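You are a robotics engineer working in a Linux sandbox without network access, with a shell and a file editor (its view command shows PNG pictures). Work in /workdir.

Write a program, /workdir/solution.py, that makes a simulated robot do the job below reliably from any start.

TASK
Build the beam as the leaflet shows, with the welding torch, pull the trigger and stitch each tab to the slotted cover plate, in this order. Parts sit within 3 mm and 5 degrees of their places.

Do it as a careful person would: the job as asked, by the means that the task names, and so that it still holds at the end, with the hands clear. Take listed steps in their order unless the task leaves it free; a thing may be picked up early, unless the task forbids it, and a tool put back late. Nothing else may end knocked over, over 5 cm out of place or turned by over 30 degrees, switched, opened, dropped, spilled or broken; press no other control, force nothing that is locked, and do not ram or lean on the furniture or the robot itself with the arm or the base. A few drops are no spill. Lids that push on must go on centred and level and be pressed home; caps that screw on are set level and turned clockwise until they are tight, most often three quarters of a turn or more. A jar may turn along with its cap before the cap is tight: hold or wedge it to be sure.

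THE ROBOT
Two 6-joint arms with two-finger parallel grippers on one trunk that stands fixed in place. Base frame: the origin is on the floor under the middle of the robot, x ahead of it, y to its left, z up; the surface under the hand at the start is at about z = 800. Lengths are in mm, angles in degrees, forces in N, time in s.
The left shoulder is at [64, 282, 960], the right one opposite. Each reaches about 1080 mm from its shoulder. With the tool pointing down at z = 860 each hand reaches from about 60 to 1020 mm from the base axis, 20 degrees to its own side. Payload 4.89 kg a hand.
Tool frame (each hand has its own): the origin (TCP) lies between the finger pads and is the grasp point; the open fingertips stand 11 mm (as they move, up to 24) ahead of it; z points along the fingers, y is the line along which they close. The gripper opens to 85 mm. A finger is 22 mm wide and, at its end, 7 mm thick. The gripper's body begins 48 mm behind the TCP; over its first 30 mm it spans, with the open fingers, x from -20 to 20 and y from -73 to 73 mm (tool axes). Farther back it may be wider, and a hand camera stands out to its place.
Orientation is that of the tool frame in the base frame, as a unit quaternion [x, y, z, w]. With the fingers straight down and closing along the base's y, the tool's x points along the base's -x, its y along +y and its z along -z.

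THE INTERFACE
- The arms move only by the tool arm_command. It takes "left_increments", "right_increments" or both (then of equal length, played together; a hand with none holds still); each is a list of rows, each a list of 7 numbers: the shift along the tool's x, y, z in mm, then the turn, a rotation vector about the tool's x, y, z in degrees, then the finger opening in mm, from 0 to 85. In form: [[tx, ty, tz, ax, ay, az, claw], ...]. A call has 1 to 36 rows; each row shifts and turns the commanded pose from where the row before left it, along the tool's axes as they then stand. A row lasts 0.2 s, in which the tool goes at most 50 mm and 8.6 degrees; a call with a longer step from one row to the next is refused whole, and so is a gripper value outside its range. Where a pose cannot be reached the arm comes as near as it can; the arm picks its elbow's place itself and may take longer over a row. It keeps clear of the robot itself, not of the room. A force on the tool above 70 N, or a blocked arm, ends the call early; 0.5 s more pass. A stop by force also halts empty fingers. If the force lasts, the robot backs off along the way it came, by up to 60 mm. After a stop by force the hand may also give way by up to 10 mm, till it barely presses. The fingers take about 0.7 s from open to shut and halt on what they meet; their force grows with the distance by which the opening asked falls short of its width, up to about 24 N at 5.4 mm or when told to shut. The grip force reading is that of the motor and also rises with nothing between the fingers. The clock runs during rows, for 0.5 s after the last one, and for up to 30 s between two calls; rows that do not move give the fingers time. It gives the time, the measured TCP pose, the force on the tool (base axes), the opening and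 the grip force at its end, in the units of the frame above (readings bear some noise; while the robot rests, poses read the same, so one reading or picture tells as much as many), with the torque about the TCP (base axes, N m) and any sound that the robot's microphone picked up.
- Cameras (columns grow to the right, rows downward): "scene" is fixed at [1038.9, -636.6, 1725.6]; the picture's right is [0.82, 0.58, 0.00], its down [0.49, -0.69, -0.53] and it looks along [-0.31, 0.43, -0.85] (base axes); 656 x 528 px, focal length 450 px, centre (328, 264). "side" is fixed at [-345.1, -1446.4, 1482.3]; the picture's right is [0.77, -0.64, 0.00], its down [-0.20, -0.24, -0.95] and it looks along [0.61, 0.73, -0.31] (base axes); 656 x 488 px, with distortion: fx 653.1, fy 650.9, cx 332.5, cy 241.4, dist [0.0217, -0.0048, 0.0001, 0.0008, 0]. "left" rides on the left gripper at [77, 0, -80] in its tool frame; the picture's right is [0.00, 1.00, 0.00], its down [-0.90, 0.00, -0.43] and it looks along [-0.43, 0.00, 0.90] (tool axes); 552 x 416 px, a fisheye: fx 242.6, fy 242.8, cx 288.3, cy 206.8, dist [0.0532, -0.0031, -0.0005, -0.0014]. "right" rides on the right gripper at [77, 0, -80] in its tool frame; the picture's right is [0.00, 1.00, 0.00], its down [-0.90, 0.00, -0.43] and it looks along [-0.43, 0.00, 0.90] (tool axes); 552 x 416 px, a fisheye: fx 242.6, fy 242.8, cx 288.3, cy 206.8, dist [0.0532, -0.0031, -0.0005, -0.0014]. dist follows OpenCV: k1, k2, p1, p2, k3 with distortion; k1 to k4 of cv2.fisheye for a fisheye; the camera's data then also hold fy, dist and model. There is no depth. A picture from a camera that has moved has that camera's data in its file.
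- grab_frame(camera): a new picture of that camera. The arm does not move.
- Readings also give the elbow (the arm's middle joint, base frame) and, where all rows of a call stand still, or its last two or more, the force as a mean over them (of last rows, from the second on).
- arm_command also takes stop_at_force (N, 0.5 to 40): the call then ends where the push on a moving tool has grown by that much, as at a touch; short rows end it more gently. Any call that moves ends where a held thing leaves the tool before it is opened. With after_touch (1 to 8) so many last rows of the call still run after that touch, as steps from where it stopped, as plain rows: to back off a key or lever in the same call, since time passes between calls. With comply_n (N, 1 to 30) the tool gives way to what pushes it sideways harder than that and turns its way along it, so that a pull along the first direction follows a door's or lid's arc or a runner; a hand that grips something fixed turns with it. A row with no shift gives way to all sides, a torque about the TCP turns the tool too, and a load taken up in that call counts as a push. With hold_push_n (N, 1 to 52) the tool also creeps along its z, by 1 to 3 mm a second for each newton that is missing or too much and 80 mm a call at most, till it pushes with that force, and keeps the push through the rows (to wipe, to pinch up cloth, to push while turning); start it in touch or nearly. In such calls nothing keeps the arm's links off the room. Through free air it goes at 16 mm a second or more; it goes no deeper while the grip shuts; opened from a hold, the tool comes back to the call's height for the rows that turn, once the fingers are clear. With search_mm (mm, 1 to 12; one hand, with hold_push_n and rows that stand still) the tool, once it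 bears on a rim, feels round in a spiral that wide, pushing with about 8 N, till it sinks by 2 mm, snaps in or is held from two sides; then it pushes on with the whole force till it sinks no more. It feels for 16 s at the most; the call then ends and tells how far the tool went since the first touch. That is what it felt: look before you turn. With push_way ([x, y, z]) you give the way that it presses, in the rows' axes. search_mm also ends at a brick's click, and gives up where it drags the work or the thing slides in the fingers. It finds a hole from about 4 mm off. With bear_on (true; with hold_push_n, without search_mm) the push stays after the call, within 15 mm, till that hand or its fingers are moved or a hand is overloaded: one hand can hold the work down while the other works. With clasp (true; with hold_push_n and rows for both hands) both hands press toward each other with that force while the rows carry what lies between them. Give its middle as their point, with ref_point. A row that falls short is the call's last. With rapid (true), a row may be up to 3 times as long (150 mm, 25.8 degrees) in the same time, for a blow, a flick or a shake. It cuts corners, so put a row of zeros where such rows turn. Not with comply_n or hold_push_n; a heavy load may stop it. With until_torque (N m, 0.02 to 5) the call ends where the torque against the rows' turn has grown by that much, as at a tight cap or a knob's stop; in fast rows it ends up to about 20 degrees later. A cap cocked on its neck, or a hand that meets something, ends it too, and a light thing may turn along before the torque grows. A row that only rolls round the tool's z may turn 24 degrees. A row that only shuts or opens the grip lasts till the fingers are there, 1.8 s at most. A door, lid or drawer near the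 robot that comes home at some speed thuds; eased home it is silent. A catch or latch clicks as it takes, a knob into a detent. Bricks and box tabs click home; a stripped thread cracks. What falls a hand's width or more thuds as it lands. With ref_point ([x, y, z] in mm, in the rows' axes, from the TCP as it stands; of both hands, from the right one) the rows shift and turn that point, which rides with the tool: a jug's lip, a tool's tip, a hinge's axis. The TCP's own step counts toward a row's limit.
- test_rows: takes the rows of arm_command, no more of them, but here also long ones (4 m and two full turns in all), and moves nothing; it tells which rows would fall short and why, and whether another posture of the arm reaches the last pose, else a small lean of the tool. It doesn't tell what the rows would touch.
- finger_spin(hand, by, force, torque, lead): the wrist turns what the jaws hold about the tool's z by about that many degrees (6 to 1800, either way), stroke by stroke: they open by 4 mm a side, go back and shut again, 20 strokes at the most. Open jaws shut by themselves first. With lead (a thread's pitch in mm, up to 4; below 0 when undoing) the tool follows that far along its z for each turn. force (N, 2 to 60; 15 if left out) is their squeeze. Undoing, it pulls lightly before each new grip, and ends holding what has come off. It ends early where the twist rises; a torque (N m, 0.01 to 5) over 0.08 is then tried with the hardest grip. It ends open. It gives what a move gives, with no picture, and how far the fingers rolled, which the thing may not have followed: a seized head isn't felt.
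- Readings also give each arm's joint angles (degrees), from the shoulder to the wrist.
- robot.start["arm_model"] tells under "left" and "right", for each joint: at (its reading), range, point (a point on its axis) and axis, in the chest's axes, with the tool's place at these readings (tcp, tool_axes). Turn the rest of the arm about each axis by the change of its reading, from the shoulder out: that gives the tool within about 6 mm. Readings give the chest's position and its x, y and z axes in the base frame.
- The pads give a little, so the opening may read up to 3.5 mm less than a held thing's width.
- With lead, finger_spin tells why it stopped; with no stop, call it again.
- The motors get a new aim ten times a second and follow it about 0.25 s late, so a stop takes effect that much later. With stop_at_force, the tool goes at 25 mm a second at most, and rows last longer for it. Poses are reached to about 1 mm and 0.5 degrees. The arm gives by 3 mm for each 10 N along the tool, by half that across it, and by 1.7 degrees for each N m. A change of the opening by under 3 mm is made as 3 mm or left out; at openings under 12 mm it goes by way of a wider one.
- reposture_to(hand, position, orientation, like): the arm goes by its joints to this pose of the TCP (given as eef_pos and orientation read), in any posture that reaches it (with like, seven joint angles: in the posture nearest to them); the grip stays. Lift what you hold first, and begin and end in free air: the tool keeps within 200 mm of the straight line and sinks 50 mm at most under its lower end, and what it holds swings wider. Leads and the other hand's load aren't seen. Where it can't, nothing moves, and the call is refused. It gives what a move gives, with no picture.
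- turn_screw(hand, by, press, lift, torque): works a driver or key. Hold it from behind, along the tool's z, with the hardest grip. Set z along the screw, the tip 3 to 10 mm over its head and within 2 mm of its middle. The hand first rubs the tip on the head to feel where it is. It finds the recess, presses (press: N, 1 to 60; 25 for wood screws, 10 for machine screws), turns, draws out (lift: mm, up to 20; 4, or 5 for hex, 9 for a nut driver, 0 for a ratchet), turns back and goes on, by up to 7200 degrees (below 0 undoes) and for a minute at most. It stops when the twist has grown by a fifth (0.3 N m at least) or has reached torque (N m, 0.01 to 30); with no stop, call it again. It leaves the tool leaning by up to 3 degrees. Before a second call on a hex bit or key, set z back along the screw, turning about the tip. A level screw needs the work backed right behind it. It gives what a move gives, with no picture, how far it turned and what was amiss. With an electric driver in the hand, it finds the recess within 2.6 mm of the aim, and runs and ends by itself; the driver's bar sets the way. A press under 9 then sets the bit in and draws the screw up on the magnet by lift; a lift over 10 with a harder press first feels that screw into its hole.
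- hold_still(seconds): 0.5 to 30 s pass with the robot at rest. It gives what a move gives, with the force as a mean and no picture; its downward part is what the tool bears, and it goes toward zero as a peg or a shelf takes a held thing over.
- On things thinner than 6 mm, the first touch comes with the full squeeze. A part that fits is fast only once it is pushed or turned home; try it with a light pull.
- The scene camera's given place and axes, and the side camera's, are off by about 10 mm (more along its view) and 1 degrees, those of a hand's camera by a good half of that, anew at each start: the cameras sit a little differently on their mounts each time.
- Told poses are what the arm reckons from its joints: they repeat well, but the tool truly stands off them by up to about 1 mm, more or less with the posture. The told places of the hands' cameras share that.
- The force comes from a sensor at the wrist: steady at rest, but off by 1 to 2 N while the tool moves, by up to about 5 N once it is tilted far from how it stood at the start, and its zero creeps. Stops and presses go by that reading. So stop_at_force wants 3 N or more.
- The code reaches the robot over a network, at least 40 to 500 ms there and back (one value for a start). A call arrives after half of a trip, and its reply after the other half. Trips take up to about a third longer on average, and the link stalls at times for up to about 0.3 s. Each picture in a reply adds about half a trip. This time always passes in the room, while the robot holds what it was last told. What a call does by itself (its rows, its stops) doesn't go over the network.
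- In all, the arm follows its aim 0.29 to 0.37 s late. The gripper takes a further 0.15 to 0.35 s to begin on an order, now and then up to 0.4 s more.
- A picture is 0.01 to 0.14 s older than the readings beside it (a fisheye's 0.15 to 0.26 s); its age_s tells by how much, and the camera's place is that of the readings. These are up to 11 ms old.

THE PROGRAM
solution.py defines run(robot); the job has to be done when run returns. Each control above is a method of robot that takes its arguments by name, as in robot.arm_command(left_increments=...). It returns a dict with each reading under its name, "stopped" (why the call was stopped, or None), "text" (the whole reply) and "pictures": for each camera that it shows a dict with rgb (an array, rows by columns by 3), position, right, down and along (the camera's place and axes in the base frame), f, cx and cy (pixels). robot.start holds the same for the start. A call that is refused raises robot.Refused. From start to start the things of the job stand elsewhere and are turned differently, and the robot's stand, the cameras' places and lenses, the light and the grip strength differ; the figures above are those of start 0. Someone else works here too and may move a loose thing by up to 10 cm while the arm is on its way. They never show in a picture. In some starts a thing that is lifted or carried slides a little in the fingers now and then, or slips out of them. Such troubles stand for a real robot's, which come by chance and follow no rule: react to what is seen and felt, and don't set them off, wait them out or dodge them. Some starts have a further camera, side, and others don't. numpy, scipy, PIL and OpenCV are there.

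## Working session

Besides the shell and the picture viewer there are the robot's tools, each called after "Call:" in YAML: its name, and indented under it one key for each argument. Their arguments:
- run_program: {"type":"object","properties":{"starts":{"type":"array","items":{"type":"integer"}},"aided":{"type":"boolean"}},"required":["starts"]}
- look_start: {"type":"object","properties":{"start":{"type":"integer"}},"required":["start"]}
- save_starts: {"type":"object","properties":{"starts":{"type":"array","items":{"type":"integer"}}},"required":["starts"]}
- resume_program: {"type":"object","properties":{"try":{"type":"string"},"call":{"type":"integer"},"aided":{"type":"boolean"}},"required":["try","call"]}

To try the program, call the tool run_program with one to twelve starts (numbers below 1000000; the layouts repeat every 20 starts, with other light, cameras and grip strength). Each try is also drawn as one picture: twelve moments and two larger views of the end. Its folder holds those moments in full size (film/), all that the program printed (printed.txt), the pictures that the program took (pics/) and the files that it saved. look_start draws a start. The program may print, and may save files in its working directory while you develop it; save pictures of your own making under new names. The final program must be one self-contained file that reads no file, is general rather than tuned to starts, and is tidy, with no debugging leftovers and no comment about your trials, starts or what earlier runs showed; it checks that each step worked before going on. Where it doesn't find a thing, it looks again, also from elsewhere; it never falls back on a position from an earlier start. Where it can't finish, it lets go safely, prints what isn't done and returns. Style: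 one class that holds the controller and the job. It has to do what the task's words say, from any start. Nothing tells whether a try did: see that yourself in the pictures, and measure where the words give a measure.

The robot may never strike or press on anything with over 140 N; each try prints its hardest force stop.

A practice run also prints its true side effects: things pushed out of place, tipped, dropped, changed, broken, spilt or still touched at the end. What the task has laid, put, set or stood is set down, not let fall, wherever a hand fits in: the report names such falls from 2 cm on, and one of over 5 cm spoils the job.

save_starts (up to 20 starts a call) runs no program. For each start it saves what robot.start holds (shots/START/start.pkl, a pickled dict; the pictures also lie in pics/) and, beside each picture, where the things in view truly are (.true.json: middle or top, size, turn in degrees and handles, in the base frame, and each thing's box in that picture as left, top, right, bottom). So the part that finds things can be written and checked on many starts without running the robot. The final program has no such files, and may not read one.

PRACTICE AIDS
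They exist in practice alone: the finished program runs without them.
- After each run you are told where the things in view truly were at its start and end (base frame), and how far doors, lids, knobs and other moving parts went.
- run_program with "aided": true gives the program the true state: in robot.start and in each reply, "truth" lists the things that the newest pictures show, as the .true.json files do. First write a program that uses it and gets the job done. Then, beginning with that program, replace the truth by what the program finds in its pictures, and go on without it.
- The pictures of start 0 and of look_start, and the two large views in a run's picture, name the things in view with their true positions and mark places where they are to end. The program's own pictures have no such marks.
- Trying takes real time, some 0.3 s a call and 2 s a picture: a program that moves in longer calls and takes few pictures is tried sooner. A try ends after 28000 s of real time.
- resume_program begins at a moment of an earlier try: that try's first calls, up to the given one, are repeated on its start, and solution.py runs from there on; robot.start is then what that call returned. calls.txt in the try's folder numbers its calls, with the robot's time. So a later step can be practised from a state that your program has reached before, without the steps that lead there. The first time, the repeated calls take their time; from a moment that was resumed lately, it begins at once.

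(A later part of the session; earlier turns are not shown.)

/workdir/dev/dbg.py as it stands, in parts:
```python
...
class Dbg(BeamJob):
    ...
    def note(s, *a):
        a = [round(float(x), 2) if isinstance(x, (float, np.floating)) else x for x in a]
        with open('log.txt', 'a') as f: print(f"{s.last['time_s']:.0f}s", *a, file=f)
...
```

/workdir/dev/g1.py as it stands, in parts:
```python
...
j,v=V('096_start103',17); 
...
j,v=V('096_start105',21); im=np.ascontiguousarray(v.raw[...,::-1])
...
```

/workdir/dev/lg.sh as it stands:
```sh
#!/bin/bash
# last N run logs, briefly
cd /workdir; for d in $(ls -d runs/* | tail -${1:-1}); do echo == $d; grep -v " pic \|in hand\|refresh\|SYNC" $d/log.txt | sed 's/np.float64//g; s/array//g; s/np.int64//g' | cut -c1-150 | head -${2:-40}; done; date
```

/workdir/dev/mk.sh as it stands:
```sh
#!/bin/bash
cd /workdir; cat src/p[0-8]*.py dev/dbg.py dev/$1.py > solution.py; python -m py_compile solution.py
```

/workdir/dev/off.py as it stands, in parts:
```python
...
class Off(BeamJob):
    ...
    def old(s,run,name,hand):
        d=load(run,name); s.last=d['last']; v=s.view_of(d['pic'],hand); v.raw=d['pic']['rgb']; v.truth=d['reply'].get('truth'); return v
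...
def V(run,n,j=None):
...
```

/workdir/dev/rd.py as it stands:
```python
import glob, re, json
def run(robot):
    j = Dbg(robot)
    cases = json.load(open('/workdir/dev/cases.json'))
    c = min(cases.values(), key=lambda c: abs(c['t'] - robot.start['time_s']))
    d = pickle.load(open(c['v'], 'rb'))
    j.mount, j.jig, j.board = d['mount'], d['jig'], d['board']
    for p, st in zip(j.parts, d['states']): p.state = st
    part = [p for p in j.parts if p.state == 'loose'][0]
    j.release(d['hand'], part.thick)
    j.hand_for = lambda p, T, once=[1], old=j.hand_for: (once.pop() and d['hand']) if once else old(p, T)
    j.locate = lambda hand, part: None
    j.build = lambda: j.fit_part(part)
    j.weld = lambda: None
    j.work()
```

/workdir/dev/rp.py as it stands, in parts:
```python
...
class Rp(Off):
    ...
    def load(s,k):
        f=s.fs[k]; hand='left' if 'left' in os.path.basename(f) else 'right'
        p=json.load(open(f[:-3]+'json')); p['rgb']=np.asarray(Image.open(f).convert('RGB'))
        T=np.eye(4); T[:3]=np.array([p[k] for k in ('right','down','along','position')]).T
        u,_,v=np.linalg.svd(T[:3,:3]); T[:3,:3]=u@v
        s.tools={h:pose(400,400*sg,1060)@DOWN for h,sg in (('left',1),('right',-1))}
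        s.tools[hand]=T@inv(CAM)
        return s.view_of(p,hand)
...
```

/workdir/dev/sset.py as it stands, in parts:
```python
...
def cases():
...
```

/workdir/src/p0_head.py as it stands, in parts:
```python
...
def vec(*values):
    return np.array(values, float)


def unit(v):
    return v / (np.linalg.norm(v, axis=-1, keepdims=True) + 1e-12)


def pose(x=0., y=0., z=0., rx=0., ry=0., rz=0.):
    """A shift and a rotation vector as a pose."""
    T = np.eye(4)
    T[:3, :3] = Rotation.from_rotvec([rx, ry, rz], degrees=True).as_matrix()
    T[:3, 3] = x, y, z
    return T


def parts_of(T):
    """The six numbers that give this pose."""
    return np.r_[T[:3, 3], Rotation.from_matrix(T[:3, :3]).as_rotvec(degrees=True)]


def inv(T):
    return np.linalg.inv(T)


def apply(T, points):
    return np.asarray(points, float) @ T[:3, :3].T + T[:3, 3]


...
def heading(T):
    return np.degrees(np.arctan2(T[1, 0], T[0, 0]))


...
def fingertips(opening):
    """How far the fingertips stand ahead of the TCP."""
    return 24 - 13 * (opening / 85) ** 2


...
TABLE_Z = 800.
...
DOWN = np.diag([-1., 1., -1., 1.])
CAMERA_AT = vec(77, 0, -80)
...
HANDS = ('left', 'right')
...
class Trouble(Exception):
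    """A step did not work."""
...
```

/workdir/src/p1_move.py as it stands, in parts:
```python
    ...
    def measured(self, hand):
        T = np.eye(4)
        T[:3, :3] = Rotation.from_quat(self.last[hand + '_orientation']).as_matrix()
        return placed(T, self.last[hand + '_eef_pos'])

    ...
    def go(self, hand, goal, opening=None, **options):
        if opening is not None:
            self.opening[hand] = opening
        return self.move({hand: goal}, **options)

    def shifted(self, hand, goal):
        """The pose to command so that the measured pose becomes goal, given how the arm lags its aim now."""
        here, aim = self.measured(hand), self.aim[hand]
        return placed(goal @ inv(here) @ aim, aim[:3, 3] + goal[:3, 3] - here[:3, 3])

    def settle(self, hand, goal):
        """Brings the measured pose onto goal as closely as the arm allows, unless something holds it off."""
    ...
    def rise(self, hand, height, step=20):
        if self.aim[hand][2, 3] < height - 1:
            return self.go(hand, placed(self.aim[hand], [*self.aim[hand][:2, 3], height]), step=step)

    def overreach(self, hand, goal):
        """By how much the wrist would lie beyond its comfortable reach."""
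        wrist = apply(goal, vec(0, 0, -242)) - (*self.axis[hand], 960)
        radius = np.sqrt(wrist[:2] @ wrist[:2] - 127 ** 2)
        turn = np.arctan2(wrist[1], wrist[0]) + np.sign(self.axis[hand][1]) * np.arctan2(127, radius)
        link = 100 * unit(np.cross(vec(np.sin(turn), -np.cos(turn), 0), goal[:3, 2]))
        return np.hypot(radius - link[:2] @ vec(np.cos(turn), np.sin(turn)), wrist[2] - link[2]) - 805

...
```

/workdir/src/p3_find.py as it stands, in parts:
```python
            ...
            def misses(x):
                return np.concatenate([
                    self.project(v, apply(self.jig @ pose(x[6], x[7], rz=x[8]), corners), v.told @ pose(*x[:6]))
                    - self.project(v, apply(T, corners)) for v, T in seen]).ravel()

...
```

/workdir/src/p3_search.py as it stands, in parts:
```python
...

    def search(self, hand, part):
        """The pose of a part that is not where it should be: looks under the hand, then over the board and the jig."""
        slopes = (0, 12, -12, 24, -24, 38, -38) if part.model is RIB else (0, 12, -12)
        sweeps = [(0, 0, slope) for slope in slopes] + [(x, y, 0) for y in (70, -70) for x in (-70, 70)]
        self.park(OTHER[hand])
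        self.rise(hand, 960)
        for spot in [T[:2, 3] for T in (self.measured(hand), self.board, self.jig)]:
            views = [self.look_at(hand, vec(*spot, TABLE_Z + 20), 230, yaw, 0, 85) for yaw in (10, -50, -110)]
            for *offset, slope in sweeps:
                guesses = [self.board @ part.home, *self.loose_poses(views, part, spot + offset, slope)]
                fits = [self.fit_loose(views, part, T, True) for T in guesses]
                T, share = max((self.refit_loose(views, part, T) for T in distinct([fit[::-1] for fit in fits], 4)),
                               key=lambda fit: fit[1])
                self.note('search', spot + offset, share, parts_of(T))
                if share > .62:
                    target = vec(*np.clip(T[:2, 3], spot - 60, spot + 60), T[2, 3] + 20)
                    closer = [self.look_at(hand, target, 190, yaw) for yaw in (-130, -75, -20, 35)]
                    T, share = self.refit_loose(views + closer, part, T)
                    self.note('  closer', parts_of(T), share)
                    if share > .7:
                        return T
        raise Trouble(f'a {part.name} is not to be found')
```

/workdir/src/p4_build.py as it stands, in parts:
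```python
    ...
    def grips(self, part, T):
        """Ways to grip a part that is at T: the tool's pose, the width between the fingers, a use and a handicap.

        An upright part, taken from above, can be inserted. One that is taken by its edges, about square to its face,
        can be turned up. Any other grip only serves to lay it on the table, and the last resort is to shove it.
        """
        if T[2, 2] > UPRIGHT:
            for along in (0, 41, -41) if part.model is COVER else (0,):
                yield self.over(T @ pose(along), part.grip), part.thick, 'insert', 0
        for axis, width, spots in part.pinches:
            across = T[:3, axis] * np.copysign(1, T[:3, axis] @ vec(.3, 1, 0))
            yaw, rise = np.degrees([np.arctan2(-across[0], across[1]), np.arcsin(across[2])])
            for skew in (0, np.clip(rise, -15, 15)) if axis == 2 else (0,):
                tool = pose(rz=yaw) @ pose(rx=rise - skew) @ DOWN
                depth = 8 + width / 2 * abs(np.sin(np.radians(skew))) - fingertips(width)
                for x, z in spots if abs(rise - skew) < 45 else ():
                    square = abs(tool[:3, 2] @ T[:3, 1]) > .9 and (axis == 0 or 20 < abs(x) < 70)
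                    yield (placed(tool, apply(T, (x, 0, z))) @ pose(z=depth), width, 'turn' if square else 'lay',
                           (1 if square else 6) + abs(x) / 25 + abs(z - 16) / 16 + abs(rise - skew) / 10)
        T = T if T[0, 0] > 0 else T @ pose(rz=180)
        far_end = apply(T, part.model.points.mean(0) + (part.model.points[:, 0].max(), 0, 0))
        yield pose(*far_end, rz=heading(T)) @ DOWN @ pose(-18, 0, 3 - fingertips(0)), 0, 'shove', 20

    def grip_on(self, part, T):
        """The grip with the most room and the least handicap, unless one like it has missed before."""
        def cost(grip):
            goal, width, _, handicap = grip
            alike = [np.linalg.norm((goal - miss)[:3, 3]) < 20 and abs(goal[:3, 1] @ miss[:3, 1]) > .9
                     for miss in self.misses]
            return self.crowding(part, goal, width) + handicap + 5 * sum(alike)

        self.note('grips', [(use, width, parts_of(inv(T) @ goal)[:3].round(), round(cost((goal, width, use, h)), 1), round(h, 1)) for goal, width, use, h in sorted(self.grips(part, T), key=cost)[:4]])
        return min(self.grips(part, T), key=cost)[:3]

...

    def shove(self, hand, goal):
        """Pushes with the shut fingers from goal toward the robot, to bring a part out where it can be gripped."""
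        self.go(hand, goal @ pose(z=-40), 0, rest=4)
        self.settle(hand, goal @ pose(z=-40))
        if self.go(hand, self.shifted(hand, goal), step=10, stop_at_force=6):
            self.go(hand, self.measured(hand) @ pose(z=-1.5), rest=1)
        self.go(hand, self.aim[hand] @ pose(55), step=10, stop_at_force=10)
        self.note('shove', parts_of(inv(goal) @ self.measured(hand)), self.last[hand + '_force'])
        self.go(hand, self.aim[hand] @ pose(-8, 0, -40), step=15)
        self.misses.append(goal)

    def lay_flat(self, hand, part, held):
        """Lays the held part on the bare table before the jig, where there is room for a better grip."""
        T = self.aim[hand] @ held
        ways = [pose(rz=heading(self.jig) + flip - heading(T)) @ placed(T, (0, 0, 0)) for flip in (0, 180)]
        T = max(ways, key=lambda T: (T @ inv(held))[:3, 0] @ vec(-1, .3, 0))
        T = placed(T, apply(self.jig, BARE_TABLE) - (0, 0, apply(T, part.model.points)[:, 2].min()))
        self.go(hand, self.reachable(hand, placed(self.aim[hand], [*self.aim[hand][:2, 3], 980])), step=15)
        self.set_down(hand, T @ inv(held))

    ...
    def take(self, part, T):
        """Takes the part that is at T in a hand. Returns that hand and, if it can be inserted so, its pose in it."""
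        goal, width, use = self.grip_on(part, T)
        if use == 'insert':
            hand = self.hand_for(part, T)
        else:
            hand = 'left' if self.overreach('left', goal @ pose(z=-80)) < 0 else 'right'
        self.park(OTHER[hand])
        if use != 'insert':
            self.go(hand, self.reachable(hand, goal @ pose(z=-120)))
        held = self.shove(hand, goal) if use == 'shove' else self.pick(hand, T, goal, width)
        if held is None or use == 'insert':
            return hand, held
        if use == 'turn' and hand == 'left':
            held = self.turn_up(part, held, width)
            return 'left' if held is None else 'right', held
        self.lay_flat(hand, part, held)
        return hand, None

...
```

```bash
cd /workdir && python - <<'E'
p='src/p4_build.py'; s=open(p).read()
s=s.replace("and the last resort is to shove it.","and the last resort is to drag it.")
a=s.index("        far_end = apply("); b=s.index("    def grip_on(")
s=s[:a]+'''        near_half = apply(T, part.model.points.mean(0) - (part.model.points[:, 0].max() / 3, 0, 0))
        yield pose(*near_half, rz=heading(T)) @ DOWN @ pose(z=-fingertips(0)), 0, 'drag', 20

'''+s[b:]
a=s.index("    def shove("); b=s.index("    def lay_flat(")
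s=s[:a]+'''    def drag(self, hand, goal):
        """Presses the shut fingers on a part at goal, and draws it toward the robot, where they can get at it."""
        self.go(hand, goal @ pose(z=-30), 0, rest=4)
        self.settle(hand, goal @ pose(z=-30))
        if self.go(hand, self.shifted(hand, goal @ pose(z=6)), step=10, stop_at_force=6):
            self.note('pressed', parts_of(inv(goal) @ self.measured(hand)), self.last[hand + '_force'])
            self.go(hand, self.aim[hand] @ pose(45), step=3, hold_push_n=10)
        self.note('drag', parts_of(inv(goal) @ self.measured(hand)), self.last[hand + '_force'])
        self.go(hand, self.aim[hand] @ pose(z=-40), step=15, rest=2)
        self.aim[hand] = self.measured(hand)
        self.misses.append(goal)

'''+s[b:]
s=s.replace("self.shove(hand, goal) if use == 'shove'","self.drag(hand, goal) if use == 'drag'")
open(p,'w').write(s)

s=open('dev/rd.py').read()
s=s.replace("    j.locate = lambda hand, part: None\n","""    j.locate = lambda hand, part: (j.rise(hand, 1000), pose(*c['T']))[1] if c.get('T') else None
    import time; t0 = time.time(); old = j.look_at
    def look_at(*a, **k):
        if time.time() - t0 > 330: raise Trouble('dev time is up')
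        return old(*a, **k)
    j.look_at = look_at
""")
open('dev/rd.py','w').write(s)
import json
C=json.load(open('dev/cases.json'))
C['096_start103:216']['T']=[610.45,232.11,811.65,60.45,-0.1,-0.08]
C['096_start104:633']['T']=[713.06,86.56,802.2,-43.09,0.02,-0.12]
C['096_start100:814']['T']=[633.11,-79.29,813.22,24.2,18.69,71.72]
json.dump(C,open('dev/cases.json','w'))
E
python dev/g1.py | grep "^103\|^105\|^102" | cut -c1-200; dev/mk.sh rd; grep -v " pic " runs/100_start103/log.txt | grep "passed its limit" | cut -c1-260
```

```text
102 26 rail tilt 72 slope 1 [('turn', 40, ([-37.,  13.,  20.]), (4.6), (4.6)), ('turn', 40, ([25., 13., 20.]), (5.1), (4.1)), ('turn', 40, ([-25.,  13.,  20.]), (6.1), (4.1)), ('lay', 40, ([13., 13., 
103 22 rail tilt 29 slope -0 [('insert', 4, ([ 0., -0., 46.]), np.int64(0), 0), ('lay', 4, ([-0., -0., 24.]), (9.4), (9.4)), ('lay', 4, ([-0.,  0., 48.]), (9.9), (9.9)), ('lay', 4, ([-50.,  -0.,  24.]
103 33 rail tilt 60 slope 0 [('drag', 0, ([-33.,  21.,  35.]), np.int64(20), 20), ('turn', 40, ([63.,  8., 22.]), (101.2), (5.2)), ('lay', 40, ([75.,  8., 22.]), (106.7), (10.7)), ('lay', 40, ([88.,  
105 26 rail tilt 84 slope 0 [('lay', 40, ([-87.,  11.,  21.]), (9.8), (9.8)), ('lay', 40, ([-87.,  13.,  20.]), (10.4), (10.4)), ('drag', 0, ([-33.,  24.,  26.]), np.int64(20), 20), ('lay', 40, ([-75.
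1210s MOVE stopped in row 19 (left hand): the force on the tool passed its limit at 72 N (the readings are from after the stop); the commanded pose is now the measured one [] ['search', 'look_at', 'look_from', 'go']
1216s MOVE stopped in row 9 (left hand): the force on the tool passed its limit at 70 N (the readings are from after the stop); the commanded pose is now the measured one [] ['search', 'look_at', 'look_from', 'go']
1256s MOVE stopped in row 18 (left hand): the force on the tool passed its limit at 93 N (the readings are from after the stop); the commanded pose is now the measured one [] ['search', 'look_at', 'look_from', 'go']
1266s MOVE stopped in row 4 (left hand): the force on the tool passed its limit at 70 N (the readings are from after the stop); the commanded pose is now the measured one [] ['search', 'look_at', 'look_from', 'go']
```

Call:
resume_program:
  try: "096_start103"
  call: 96

```text
start 103: the program ran to its end; ended at 461 s after 71 calls; force stops 0; side effects: none; picture: runs/101_start103/film.png
truly, at the start (base frame, mm): long notched rail middle [615.0, 247.0, 829.0], turned 0.0 degrees; long notched rail middle [615.0, 207.0, 829.0], turned 0.0 degrees; short cross rib middle [534.0, 137.0, 831.0], turned -90.0 degrees; short cross rib middle [588.0, 137.0, 831.0], turned -90.0 degrees; short cross rib middle [642.0, 137.0, 831.0], turned -90.0 degrees; short cross rib middle [696.0, 137.0, 831.0], turned -90.0 degrees; slotted cover plate middle [615.0, 41.0, 827.0], turned 0.0 degrees; welding torch middle [745.0, -291.0, 814.0], turned -144.0 degrees; steel test coupon middle [550.0, -335.0, 803.0], turned -86.0 degrees; beam jig middle [585.0, -135.0, 813.0], turned -90.0 degrees; beam parts board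 middle [615.0, 135.0, 812.0], turned -90.0 degrees; trigger mode dial middle [730.0, 445.0, 1068.0], turned to 0.0 degrees (shut 0.0, open 70.0); welding magnet middle [555.0, 326.0, 808.0], turned 10.0 degrees; steel test coupon middle [693.0, -368.0, 803.0], turned -99.0 degrees; gas nozzle middle [720.0, -117.0, 813.0], turned -144.0 degrees; torch trigger middle [761.0, -368.0, 815.0], slid to -0.0 (shut 0.0, open 4.0)
truly, at the end (base frame, mm): long notched rail middle [611.0, 215.0, 821.0], turned 0.0 degrees; long notched rail middle [605.0, -135.0, 832.0], turned -90.0 degrees; short cross rib middle [534.0, 137.0, 831.0], turned -90.0 degrees; short cross rib middle [588.0, 137.0, 831.0], turned -90.0 degrees; short cross rib middle [642.0, 137.0, 831.0], turned -90.0 degrees; short cross rib middle [696.0, 136.0, 831.0], turned -90.0 degrees; slotted cover plate middle [615.0, 41.0, 827.0], turned 0.0 degrees; welding torch middle [745.0, -291.0, 814.0], turned -144.0 degrees; magnetic earth clamp middle [545.0, 465.0, 831.0], turned -90.0 degrees; welding magnet middle [555.0, 326.0, 808.0], turned 10.0 degrees; steel test coupon middle [550.0, -335.0, 803.0], turned -86.0 degrees; wire brush middle [545.0, -600.0, 820.0], turned 93.0 degrees; trigger mode dial middle [730.0, 445.0, 1068.0], turned to 0.0 degrees (shut 0.0, open 70.0); gas test button middle [733.0, 512.0, 985.0], slid to -0.0 (shut 0.0, open 4.0); current dial middle [730.0, 565.0, 1068.0], turned to 100.0 degrees (shut 0.0, open 200.0); pliers middle [632.0, -562.0, 808.0], turned -82.0 degrees
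truly, parts that move: trigger mode dial turns from 0 (shut) to 70 (open) degrees: 0 at the start, 0 to 0 on the way, 0 at the end; torch trigger slides from 0 (shut) to 4 (open) mm: -0 at the start, -0 to -0 on the way, -0 at the end; gas test button slides from 0 (shut) to 4 (open) mm: -0 at the start, -0 to -0 on the way, -0 at the end; current dial turns from 0 (shut) to 200 (open) degrees: 100 at the start, 100 to 100 on the way, 100 at the end
Stopped because dev time is up; still to be fitted: rail, rib, rib, rib, rib, cover plate; tabs still to be stitched: 4.
```

```bash
cd /workdir && dev/lg.sh
```

```text
== runs/101_start103
226s grips [('drag', 0, ([-33.,  21.,  35.]), (20), 20), ('turn', 40, ([25.,  8., 22.]), (99.7), (3.7)), ('turn', 40, ([38.,  8., 22.]), (100.2), (4.2
239s pressed [-0.03 -0.56  0.78 -0.23  0.34  0.34] [0.8, -0.5, 2.5]
244s drag [41.97 -0.25  0.58  0.23 -0.23  0.23] [6.5, -0.6, 10.8]
256s search [532.2 211.9] 0.9 [ 610.28  232.46  811.38    0.04   90.63 -155.49]
298s   closer [610.34 232.36 811.48  -0.07 -90.6  155.52] 0.91
298s grips [('drag', 0, ([ 33., -21.,  35.]), (25), 20), ('turn', 40, ([-25.,  -8.,  22.]), (115.7), (3.7)), ('turn', 40, ([25., -8., 22.]), (115.7), 
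323s pressed [-0.21  0.04  0.72 -0.11  0.23  0.2 ] [0.1, -0.6, 2.2]
327s drag [41.99 -0.29  0.42 -0.11 -0.23  0.08] [7.1, -1.0, 10.8]
339s search [532.  212.2] 0.89 [610.12 232.66 811.58  60.51  -0.04   0.02]
381s   closer [610.24 232.58 811.43  60.6   -0.03   0.01] 0.91
381s grips [('drag', 0, ([-33.,  21.,  35.]), (30), 20), ('turn', 40, ([-25.,   8.,  22.]), (115.7), (3.7)), ('turn', 40, ([25.,  8., 22.]), (115.7), 
403s pressed [-0.1   0.86  0.32 -0.34 -0.23  0.22] [0.5, -0.7, 1.3]
407s drag [42.2   0.25  0.32 -0.23 -0.69  0.22] [7.2, -0.2, 11.5]
420s search [531.4 212.6] 0.9 [609.91 232.65 811.28  60.66   0.01   0.02]
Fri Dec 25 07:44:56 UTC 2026
```

```bash
cd /workdir && grep -n -B3 -A2 "passed its limit" runs/100_start103/log.txt | cut -c1-110; python - <<'E'
exec(open('/workdir/dev/off.py').read())
import re
L=open('/workdir/runs/100_start103/log.txt').read().split('\n')
hit=False; ok=[]
for l in L:
    if 'MOVE' in l: hit='limit' in l or 'leant' in l
    m=re.match(r'\d+s pic (\d+)',l)
    if m:
        j,v=V('100_start103',int(m.group(1))); T=v.tool; b=j.board[:3,3]*(1,1,0)
        r=(tuple((T[:3,3]-b).round().astype(int).tolist()),round(heading(T@DOWN)),tuple((apply(T,CAMERA_AT)-b).round().astype(int).tolist()))
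        if hit: print('HIT',m.group(1),r)
        else: ok.append(r)
        hit=False
print(sorted(ok,key=lambda r:-r[2][1]-.5*r[2][0])[:12])
E
```

```text
167-1175s pic 87 left search look_at look_from
168-1175s   closer [660.5  232.23 811.58  60.54  -0.01  -0.11] 0.65
169-1175s search [735.9 211.9] 0.63 [614.88 262.39 809.51  16.67   0.26   0.01]
170:1210s MOVE stopped in row 19 (left hand): the force on the tool passed its limit at 72 N (the readings are
171-1210s pic 88 left search look_at look_from
172-1214s SYNC left [15.08  2.92  4.77 -0.   -6.21 -1.75] [15.09  2.92  4.67 -0.   -6.21 -1.75]
173-1214s pic 89 left search look_at look_from
174:1216s MOVE stopped in row 9 (left hand): the force on the tool passed its limit at 70 N (the readings are 
175-1216s pic 90 left search look_at look_from
176-1222s SYNC left [-0.89  1.33  0.22 -1.45 -0.34  1.  ] [-0.89  1.34  0.32 -1.45 -0.34  1.  ]
177-1222s pic 91 left search look_at look_from
178-1222s   closer [614.87 262.75 809.87  17.21   0.42  -0.13] 0.55
179-1222s search [735.9 211.9] 0.63 [614.88 262.39 809.51  16.67   0.26   0.01]
180:1256s MOVE stopped in row 18 (left hand): the force on the tool passed its limit at 93 N (the readings are
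181-1256s pic 92 left search look_at look_from
182-1259s SYNC left [ 3.06 21.26 -2.47  3.49 -1.67  4.73] [ 2.93 21.33 -2.57  3.49 -1.67  4.73]
183-1259s pic 93 left search look_at look_from
184-1264s SYNC left [ 20.15  -5.11   2.12  -1.5   -6.5  -10.43] [ 20.15  -5.11   2.12  -1.5   -6.5  -10.43]
185-1264s pic 94 left search look_at look_from
186:1266s MOVE stopped in row 4 (left hand): the force on the tool passed its limit at 70 N (the readings are 
187-1266s pic 95 left search look_at look_from
188-1266s   closer [614.98 262.45 808.89  16.43  -0.19  -0.03] 0.61
HIT 8 ((100, 71, 948), 10, (24, 58, 1028))
HIT 19 ((100, 74, 948), 10, (25, 60, 1028))
HIT 30 ((99, 72, 948), 10, (23, 59, 1027))
HIT 41 ((71, 73, 948), 10, (-5, 59, 1028))
HIT 56 ((103, 75, 948), 10, (27, 61, 1028))
HIT 63 ((66, 74, 948), 10, (-10, 61, 1028))
HIT 70 ((102, 74, 948), 10, (26, 61, 1028))
HIT 81 ((100, 74, 948), 10, (24, 60, 1028))
HIT 88 ((49, 116, 924), -92, (43, 184, 1011))
HIT 90 ((63, 128, 922), -38, (9, 173, 1007))
HIT 92 ((31, 123, 915), -78, (8, 192, 998))
HIT 95 ((78, 123, 922), -24, (22, 149, 1014))
[((131, 98, 948), -110, (158, 171, 1028)), ((131, 98, 948), -110, (157, 171, 1027)), ((129, 98, 947), -110, (156, 170, 1027)), ((129, 98, 948), -110, (156, 170, 1027)), ((128, 97, 948), -110, (155, 169, 1027)), ((129, 96, 947), -110, (155, 168, 1027)), ((94, 98, 947), -110, (120, 171, 1027)), ((92, 98, 948), -110, (119, 171, 1028)), ((65, 106, 936), -130, (115, 165, 1016)), ((64, 105, 936), -130, (114, 164, 1016)), ((67, 101, 924), -130, (116, 161, 1004)), ((67, 101, 923), -130, (116, 161, 1003))]
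```

View /workdir/start0/pics/000_side.png

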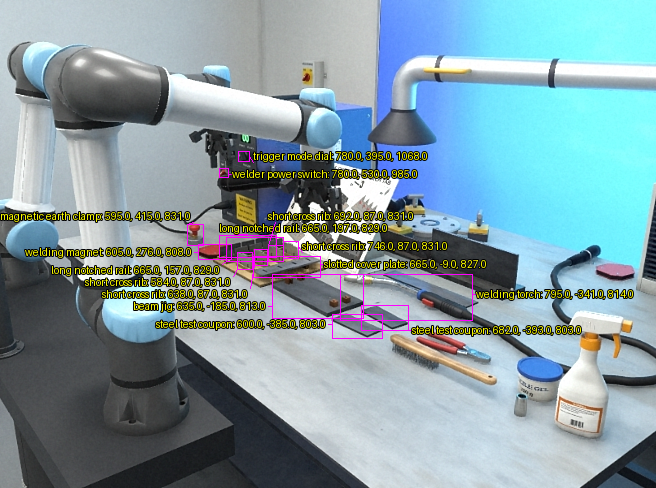

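```bash
cd /workdir && python - <<'E'
p='src/p4_build.py'; s=open(p).read()
s=s.replace("and the last resort is to drag it.","and the last resort is to shove it.")
a=s.index("        near_half = apply("); b=s.index("    def grip_on(")
s=s[:a]+'''        behind = apply(T, part.model.points.mean(0) + (part.model.points[:, 0].max() + 20, 0, 0))
        yield pose(*behind, rz=heading(T)) @ pose(ry=-20) @ DOWN @ pose(z=2 - fingertips(0)), 0, 'shove', 20

'''+s[b:]
a=s.index("    def drag("); b=s.index("    def lay_flat(")
s=s[:a]+'''    def shove(self, hand, goal):
        """Pushes with the shut fingers from goal toward the robot, to bring a part out where it can be gripped."""
        way = unit(goal[:3, 0] * (1, 1, 0))
        self.go(hand, pose(z=40) @ goal, 0, rest=4)
        self.settle(hand, pose(z=40) @ goal)
        if self.go(hand, self.shifted(hand, goal), step=10, stop_at_force=6):
            self.go(hand, pose(z=1.5) @ self.measured(hand), rest=1)
        self.note('behind', parts_of(inv(goal) @ self.measured(hand)), self.last[hand + '_force'])
        self.go(hand, pose(*55 * way) @ self.aim[hand], step=10, stop_at_force=10)
        self.note('shove', parts_of(inv(goal) @ self.measured(hand)), self.last[hand + '_force'])
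        self.go(hand, pose(*vec(0, 0, 70) - 10 * way) @ self.aim[hand], step=15)
        self.go(hand, pose(*90 * way) @ self.aim[hand])
        self.misses.append(goal)

'''+s[b:]
s=s.replace("self.drag(hand, goal) if use == 'drag'","self.shove(hand, goal) if use == 'shove'")
open(p,'w').write(s)

p='src/p3_search.py'; s=open(p).read()
s=s.replace('''    def search(''','''    def look_round(self, hand, target, distance, yaws):
        """Views of the target from these sides, with the hand kept off the welder, which stands beyond the board."""
        target = np.minimum(target, self.board[:3, 3] + (90, 75, 100))
        return [self.look_at(hand, target, distance, yaw, 0, 85) for yaw in yaws]

    def search(''')
s=s.replace("views = [self.look_at(hand, vec(*spot, TABLE_Z + 20), 230, yaw, 0, 85) for yaw in (10, -50, -110)]","views = self.look_round(hand, vec(*spot, TABLE_Z + 20), 230, (10, -50, -110))")
s=s.replace("closer = [self.look_at(hand, target, 190, yaw) for yaw in (-130, -75, -20, 35)]","closer = self.look_round(hand, target, 190, (-130, -75, -20, 35))")
open(p,'w').write(s)
E
python dev/g1.py | grep "^103\|^105\|^102" | cut -c1-200; dev/mk.sh rd
```

```text
102 26 rail tilt 72 slope 1 [('turn', 40, ([-37.,  13.,  20.]), (4.6), (4.6)), ('turn', 40, ([25., 13., 20.]), (5.1), (4.1)), ('turn', 40, ([-25.,  13.,  20.]), (6.1), (4.1)), ('lay', 40, ([13., 13., 
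103 22 rail tilt 29 slope -0 [('insert', 4, ([ 0., -0., 46.]), np.int64(0), 0), ('lay', 4, ([-0., -0., 24.]), (9.4), (9.4)), ('lay', 4, ([-0.,  0., 48.]), (9.9), (9.9)), ('lay', 4, ([-50.,  -0.,  24.]
103 33 rail tilt 60 slope 0 [('shove', 0, ([113.,  18.,  33.]), np.int64(20), 20), ('turn', 40, ([63.,  8., 22.]), (101.2), (5.2)), ('lay', 40, ([75.,  8., 22.]), (106.7), (10.7)), ('lay', 40, ([88., 
105 26 rail tilt 84 slope 0 [('lay', 40, ([-87.,  11.,  21.]), (9.8), (9.8)), ('lay', 40, ([-87.,  13.,  20.]), (10.4), (10.4)), ('shove', 0, ([113.,  21.,  25.]), np.int64(20), 20), ('lay', 40, ([-75
```

Call:
resume_program:
  try: "096_start103"
  call: 96

```text
start 103: the program ran to its end; ended at 467 s after 77 calls; force stops 0; side effects: none; picture: runs/102_start103/film.png
truly, at the start (base frame, mm): long notched rail middle [615.0, 247.0, 829.0], turned 0.0 degrees; long notched rail middle [615.0, 207.0, 829.0], turned 0.0 degrees; short cross rib middle [534.0, 137.0, 831.0], turned -90.0 degrees; short cross rib middle [588.0, 137.0, 831.0], turned -90.0 degrees; short cross rib middle [642.0, 137.0, 831.0], turned -90.0 degrees; short cross rib middle [696.0, 137.0, 831.0], turned -90.0 degrees; slotted cover plate middle [615.0, 41.0, 827.0], turned 0.0 degrees; welding torch middle [745.0, -291.0, 814.0], turned -144.0 degrees; steel test coupon middle [550.0, -335.0, 803.0], turned -86.0 degrees; beam jig middle [585.0, -135.0, 813.0], turned -90.0 degrees; beam parts board middle [615.0, 135.0, 812.0], turned -90.0 degrees; trigger mode dial middle [730.0, 445.0, 1068.0], turned to 0.0 degrees (shut 0.0, open 70.0); welding magnet middle [555.0, 326.0, 808.0], turned 10.0 degrees; steel test coupon middle [693.0, -368.0, 803.0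], turned -99.0 degrees; gas nozzle middle [720.0, -117.0, 813.0], turned -144.0 degrees; torch trigger middle [761.0, -368.0, 815.0], slid to -0.0 (shut 0.0, open 4.0)
truly, at the end (base frame, mm): long notched rail middle [611.0, 215.0, 821.0], turned 0.0 degrees; long notched rail middle [605.0, -135.0, 832.0], turned -90.0 degrees; short cross rib middle [534.0, 137.0, 831.0], turned -90.0 degrees; short cross rib middle [588.0, 137.0, 831.0], turned -90.0 degrees; short cross rib middle [642.0, 137.0, 831.0], turned -90.0 degrees; short cross rib middle [696.0, 136.0, 831.0], turned -90.0 degrees; slotted cover plate middle [615.0, 41.0, 827.0], turned 0.0 degrees; welding torch middle [745.0, -291.0, 814.0], turned -144.0 degrees; magnetic earth clamp middle [545.0, 465.0, 831.0], turned -90.0 degrees; welding magnet middle [555.0, 326.0, 808.0], turned 10.0 degrees; steel test coupon middle [550.0, -335.0, 803.0], turned -86.0 degrees; wire brush middle [545.0, -600.0, 820.0], turned 93.0 degrees; trigger mode dial middle [730.0, 445.0, 1068.0], turned to 0.0 degrees (shut 0.0, open 70.0); gas test button middle [733.0, 512.0, 985.0], slid to -0.0 (shut 0.0, open 4.0); current dial middle [730.0, 565.0, 1068.0], turned to 100.0 degrees (shut 0.0, open 200.0); pliers middle [632.0, -562.0, 808.0], turned -82.0 degrees
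truly, parts that move: trigger mode dial turns from 0 (shut) to 70 (open) degrees: 0 at the start, 0 to 0 on the way, 0 at the end; torch trigger slides from 0 (shut) to 4 (open) mm: -0 at the start, -0 to -0 on the way, -0 at the end; gas test button slides from 0 (shut) to 4 (open) mm: -0 at the start, -0 to -0 on the way, -0 at the end; current dial turns from 0 (shut) to 200 (open) degrees: 100 at the start, 100 to 100 on the way, 100 at the end
Stopped because dev time is up; still to be fitted: rail, rib, rib, rib, rib, cover plate; tabs still to be stitched: 4.
```

```bash
cd /workdir && dev/lg.sh
```

```text
== runs/102_start103
226s grips [('shove', 0, ([112.,  18.,  33.]), (20), 20), ('turn', 40, ([25.,  8., 22.]), (99.7), (3.7)), ('turn', 40, ([38.,  8., 22.]), (100.2), (4.
240s MOVE stopped in row 5 (left hand): the arm was blocked (forearm on something outside); the commanded pose is now the measured one ['the left fore
242s behind [ -4.38  -4.39 -30.36   0.07  -1.2   -0.13] [0.5, -0.5, 0.5]
245s shove [ 46.58  -4.1  -49.12   0.07  -1.32  -0.13] [1.6, -0.8, 0.7]
258s search [581.9 207.5] 0.9 [610.38 232.15 811.55  60.06  -0.15  -0.02]
300s   closer [610.46 232.12 811.43  60.19  -0.12  -0.05] 0.89
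300s grips [('shove', 0, ([113.,  18.,  34.]), (25), 20), ('turn', 40, ([25.,  8., 22.]), (107.7), (3.7)), ('turn', 40, ([38.,  8., 22.]), (108.2), (4
324s MOVE stopped in row 5 (left hand): the arm was blocked (forearm on something outside); the commanded pose is now the measured one ['the left fore
326s behind [ -4.86  -3.88 -29.09  -0.03  -1.43  -0.09] [0.7, -0.7, 0.3]
329s shove [ 46.52  -3.67 -47.57  -0.03  -1.45  -0.09] [0.7, -0.6, 1.4]
342s search [582.1 208.4] 0.91 [610.5  232.2  811.39  60.26  -0.19  -0.  ]
384s   closer [610.46 232.2  811.59  60.21  -0.13  -0.05] 0.89
384s grips [('shove', 0, ([113.,  18.,  34.]), (30), 20), ('lay', 40, ([88.,  8., 22.]), (107.2), (11.2)), ('turn', 40, ([25.,  8., 22.]), (107.7), (3
408s MOVE stopped in row 4 (left hand): the arm was blocked; the commanded pose is now the measured one ['the left forearm leant on something, up to 7
409s behind [ -2.38  -5.05 -27.79   0.14  -1.56   0.22] [1.5, -0.7, 0.3]
413s shove [ 49.2   -4.95 -47.19   0.14  -1.56   0.22] [1.9, -0.3, 0.7]
426s search [580.6 207.2] 0.9 [ 610.56  232.2   811.29    0.32   90.35 -155.64]
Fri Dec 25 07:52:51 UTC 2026
```

```bash
cd /workdir && echo "runs with logs: $(ls runs/0[6-9]*/log.txt | wc -l)"; grep -c "leant\|blocked (" runs/0[5-9]*/log.txt | grep -v ":0"; grep -h "leant" runs/0[6-9]*/log.txt | cut -c1-220 | head; python - <<'E'
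p='src/p4_build.py'; s=open(p).read()
s=s.replace('''            hand = 'left' if self.overreach('left', goal @ pose(z=-80)) < 0 else 'right'
''','''            by_welder = goal[1, 3] > self.board[1, 3] + 50  # where the left forearm has no room to come low
            hand = min(HANDS[::-1] if by_welder else HANDS, key=lambda h: max(0, self.overreach(h, goal @ pose(z=-80))))
''')
open(p,'w').write(s)
E
sed -i 's/> 330/> 420/' dev/rd.py; dev/mk.sh rd
```

```text
runs with logs: 100
runs/096_start107/log.txt:2
274s MOVE stopped in row 3 (left hand): the arm was blocked; the commanded pose is now the measured one ['the left forearm leant on something, up to 40 N'] ['build', 'fit_part', 'turn_up', 'go']
278s MOVE None ['the left forearm leant on something, up to 5 N'] ['fit_part', 'turn_up', 'park', 'go']
```

Call:
resume_program:
  try: "096_start103"
  call: 96

```text
start 103: the program ran to its end; ended at 545 s after 98 calls; force stops 0; side effects: none; picture: runs/103_start103/film.png
truly, at the start (base frame, mm): long notched rail middle [615.0, 247.0, 829.0], turned 0.0 degrees; long notched rail middle [615.0, 207.0, 829.0], turned 0.0 degrees; short cross rib middle [534.0, 137.0, 831.0], turned -90.0 degrees; short cross rib middle [588.0, 137.0, 831.0], turned -90.0 degrees; short cross rib middle [642.0, 137.0, 831.0], turned -90.0 degrees; short cross rib middle [696.0, 137.0, 831.0], turned -90.0 degrees; slotted cover plate middle [615.0, 41.0, 827.0], turned 0.0 degrees; welding torch middle [745.0, -291.0, 814.0], turned -144.0 degrees; steel test coupon middle [550.0, -335.0, 803.0], turned -86.0 degrees; beam jig middle [585.0, -135.0, 813.0], turned -90.0 degrees; beam parts board middle [615.0, 135.0, 812.0], turned -90.0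 degrees; trigger mode dial middle [730.0, 445.0, 1068.0], turned to 0.0 degrees (shut 0.0, open 70.0); welding magnet middle [555.0, 326.0, 808.0], turned 10.0 degrees; steel test coupon middle [693.0, -368.0, 803.0], turned -99.0 degrees; gas nozzle middle [720.0, -117.0, 813.0], turned -144.0 degrees; torch trigger middle [761.0, -368.0, 815.0], slid to -0.0 (shut 0.0, open 4.0)
truly, at the end (base frame, mm): long notched rail middle [576.0, 213.0, 819.0], turned 3.0 degrees; long notched rail middle [605.0, -135.0, 832.0], turned -90.0 degrees; short cross rib middle [518.0, 126.0, 831.0], turned -86.0 degrees; short cross rib middle [572.0, 130.0, 831.0], turned -86.0 degrees; short cross rib middle [626.0, 133.0, 831.0], turned -86.0 degrees; short cross rib middle [680.0, 136.0, 831.0], turned -86.0 degrees; slotted cover plate middle [606.0, 36.0, 827.0], turned 4.0 degrees; welding torch middle [745.0, -291.0, 814.0], turned -144.0 degrees; magnetic earth clamp middle [545.0, 465.0, 831.0], turned -90.0 degrees; welding magnet middle [555.0, 326.0, 808.0], turned 10.0 degrees; steel test coupon middle [550.0, -335.0, 803.0], turned -86.0 degrees; wire brush middle [545.0, -600.0, 820.0], turned 93.0 degrees; trigger mode dial middle [730.0, 445.0, 1068.0], turned to 0.0 degrees (shut 0.0, open 70.0); gas test button middle [733.0, 512.0, 985.0], slid to -0.0 (shut 0.0, open 4.0); current dial middle [730.0, 565.0, 1068.0], turned to 100.0 degrees (shut 0.0, open 200.0); pliers middle [632.0, -562.0, 808.0], turned -82.0 degrees
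truly, parts that move: trigger mode dial turns from 0 (shut) to 70 (open) degrees: 0 at the start, 0 to 0 on the way, 0 at the end; torch trigger slides from 0 (shut) to 4 (open) mm: -0 at the start, -0 to -0 on the way, -0 at the end; gas test button slides from 0 (shut) to 4 (open) mm: -0 at the start, -0 to -0 on the way, -0 at the end; current dial turns from 0 (shut) to 200 (open) degrees: 100 at the start, 100 to 100 on the way, 100 at the end; welder power switch turns from 0 (shut) to 90 (open) degrees: 90 at the start, 90 to 90 on the way, 90 at the end
Stopped because dev time is up; still to be fitted: rail, rib, rib, rib, rib, cover plate; tabs still to be stitched: 4.
```

```bash
cd /workdir && dev/lg.sh
```

```text
== runs/103_start103
226s grips [('shove', 0, ([112.,  18.,  33.]), (20), 20), ('turn', 40, ([25.,  8., 22.]), (99.7), (3.7)), ('turn', 40, ([38.,  8., 22.]), (100.2), (4.
246s behind [-0.01 -0.07 -0.24  0.   -0.04  0.12] [-0.8, -0.1, 1.1]
247s shove [ 0.96  0.42 -1.97 -0.06 -0.39 -0.22] [-1.2, -0.2, 0.6]
261s search [641.4 212. ] 0.94 [604.55 230.6  810.88  60.75   0.54   1.  ]
303s   closer [604.55 230.6  811.11  60.63   0.55   0.99] 0.92
303s grips [('shove', 0, ([112.,  18.,  33.]), (25), 20), ('lay', 40, ([-87.,   8.,  22.]), (85.2), (11.2)), ('turn', 40, ([-62.,   8.,  22.]), (101.2
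328s behind [ 0.3  -0.68  0.24  0.21  0.08  0.11] [-1.0, -0.2, 0.7]
330s shove [ 29.04   0.01 -12.57  -0.34   0.19   0.33] [-2.5, -0.3, 3.3]
344s search [606.6 209.7] 0.85 [575.82 231.43 810.62  65.79   1.71   2.89]
386s   closer [575.77 231.93 811.67  68.12   1.7    2.95] 0.84
386s grips [('lay', 40, ([-87.,   8.,  22.]), (10.4), (10.4)), ('lay', 40, ([-87.,  13.,  20.]), (11.9), (11.9)), ('lay', 40, ([-75.,   8.,  22.]), (1
412s touch [ -0.34   0.05 -14.86  -0.33  -0.18  -0.21] [-0.1, -0.6, 2.1]
426s search [489.6 211.3] 0.81 [575.27 232.92 817.8   80.98   1.76   3.88]
468s   closer [575.42 231.74 811.7   68.16   1.72   3.1 ] 0.82
468s grips [('lay', 40, ([-75.,   8.,  22.]), (14.9), (9.9)), ('lay', 40, ([-87.,   8.,  22.]), (15.4), (10.4)), ('lay', 40, ([-87.,  13.,  20.]), (16
490s touch [  0.22   0.17 -14.79  -0.29  -0.04   0.11] [-1.7, -0.5, 1.8]
504s search [501.3 211.3] 0.8 [574.72 232.44 816.6   77.51   2.47   3.29]
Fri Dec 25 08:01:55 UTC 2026
```

```bash
cd /workdir && ls && wc -l src/* && cat dev/mk.sh dev/lg.sh dev/final.py && cat dev/cases.json
```

```text
__pycache__
dev
final_072.py
final_084.py
final_092.py
final_093.py
final_097.py
pics
runs
shots
solution.py
src
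src_bak_071
src_bak_077
src_bak_084
src_bak_092
src_bak_093
src_bak_097
start0
  192 src/p0_head.py
  147 src/p1_move.py
  198 src/p2_see.py
  148 src/p3_find.py
  105 src/p3_search.py
  296 src/p4_build.py
  155 src/p5_torch.py
  144 src/p6_weld.py
   48 src/p7_job.py
    4 src/p9_run.py
 1437 total
#!/bin/bash
cd /workdir; cat src/p[0-8]*.py dev/dbg.py dev/$1.py > solution.py; python -m py_compile solution.py
#!/bin/bash
# last N run logs, briefly
cd /workdir; for d in $(ls -d runs/* | tail -${1:-1}); do echo == $d; grep -v " pic \|in hand\|refresh\|SYNC" $d/log.txt | sed 's/np.float64//g; s/array//g; s/np.int64//g' | cut -c1-150 | head -${2:-40}; done; date
import glob,re
src=''.join(open(f).read() for f in sorted(glob.glob('/workdir/src/p*.py')))
src=''.join(l for l in src.splitlines(True) if not l.strip().startswith('self.note('))
assert 'note(' not in src
compile(src,'s','exec')
open('/workdir/solution.py','w').write(src)
for i,l in enumerate(src.splitlines(),1):
    if len(l)>120: print(i,len(l),l.strip()[:60])
print(len(src.splitlines()),'lines')
{"096_start100:814": {"v": "/workdir/runs/096_start100/v075.pkl", "t": 819.0, "T": [633.11, -79.29, 813.22, 24.2, 18.69, 71.72]}, "096_start101:737": {"v": "/workdir/runs/096_start101/v064.pkl", "t": 741.3}, "096_start102:130": {"v": "/workdir/runs/096_start102/v020.pkl", "t": 134.3}, "096_start103:216": {"v": "/workdir/runs/096_start103/v027.pkl", "t": 220.2, "T": [610.45, 232.11, 811.65, 60.45, -0.1, -0.08]}, "096_start104:633": {"v": "/workdir/runs/096_start104/v050.pkl", "t": 638.4, "T": [713.06, 86.56, 802.2, -43.09, 0.02, -0.12]}, "096_start105:127": {"v": "/workdir/runs/096_start105/v020.pkl", "t": 131.0}}
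```

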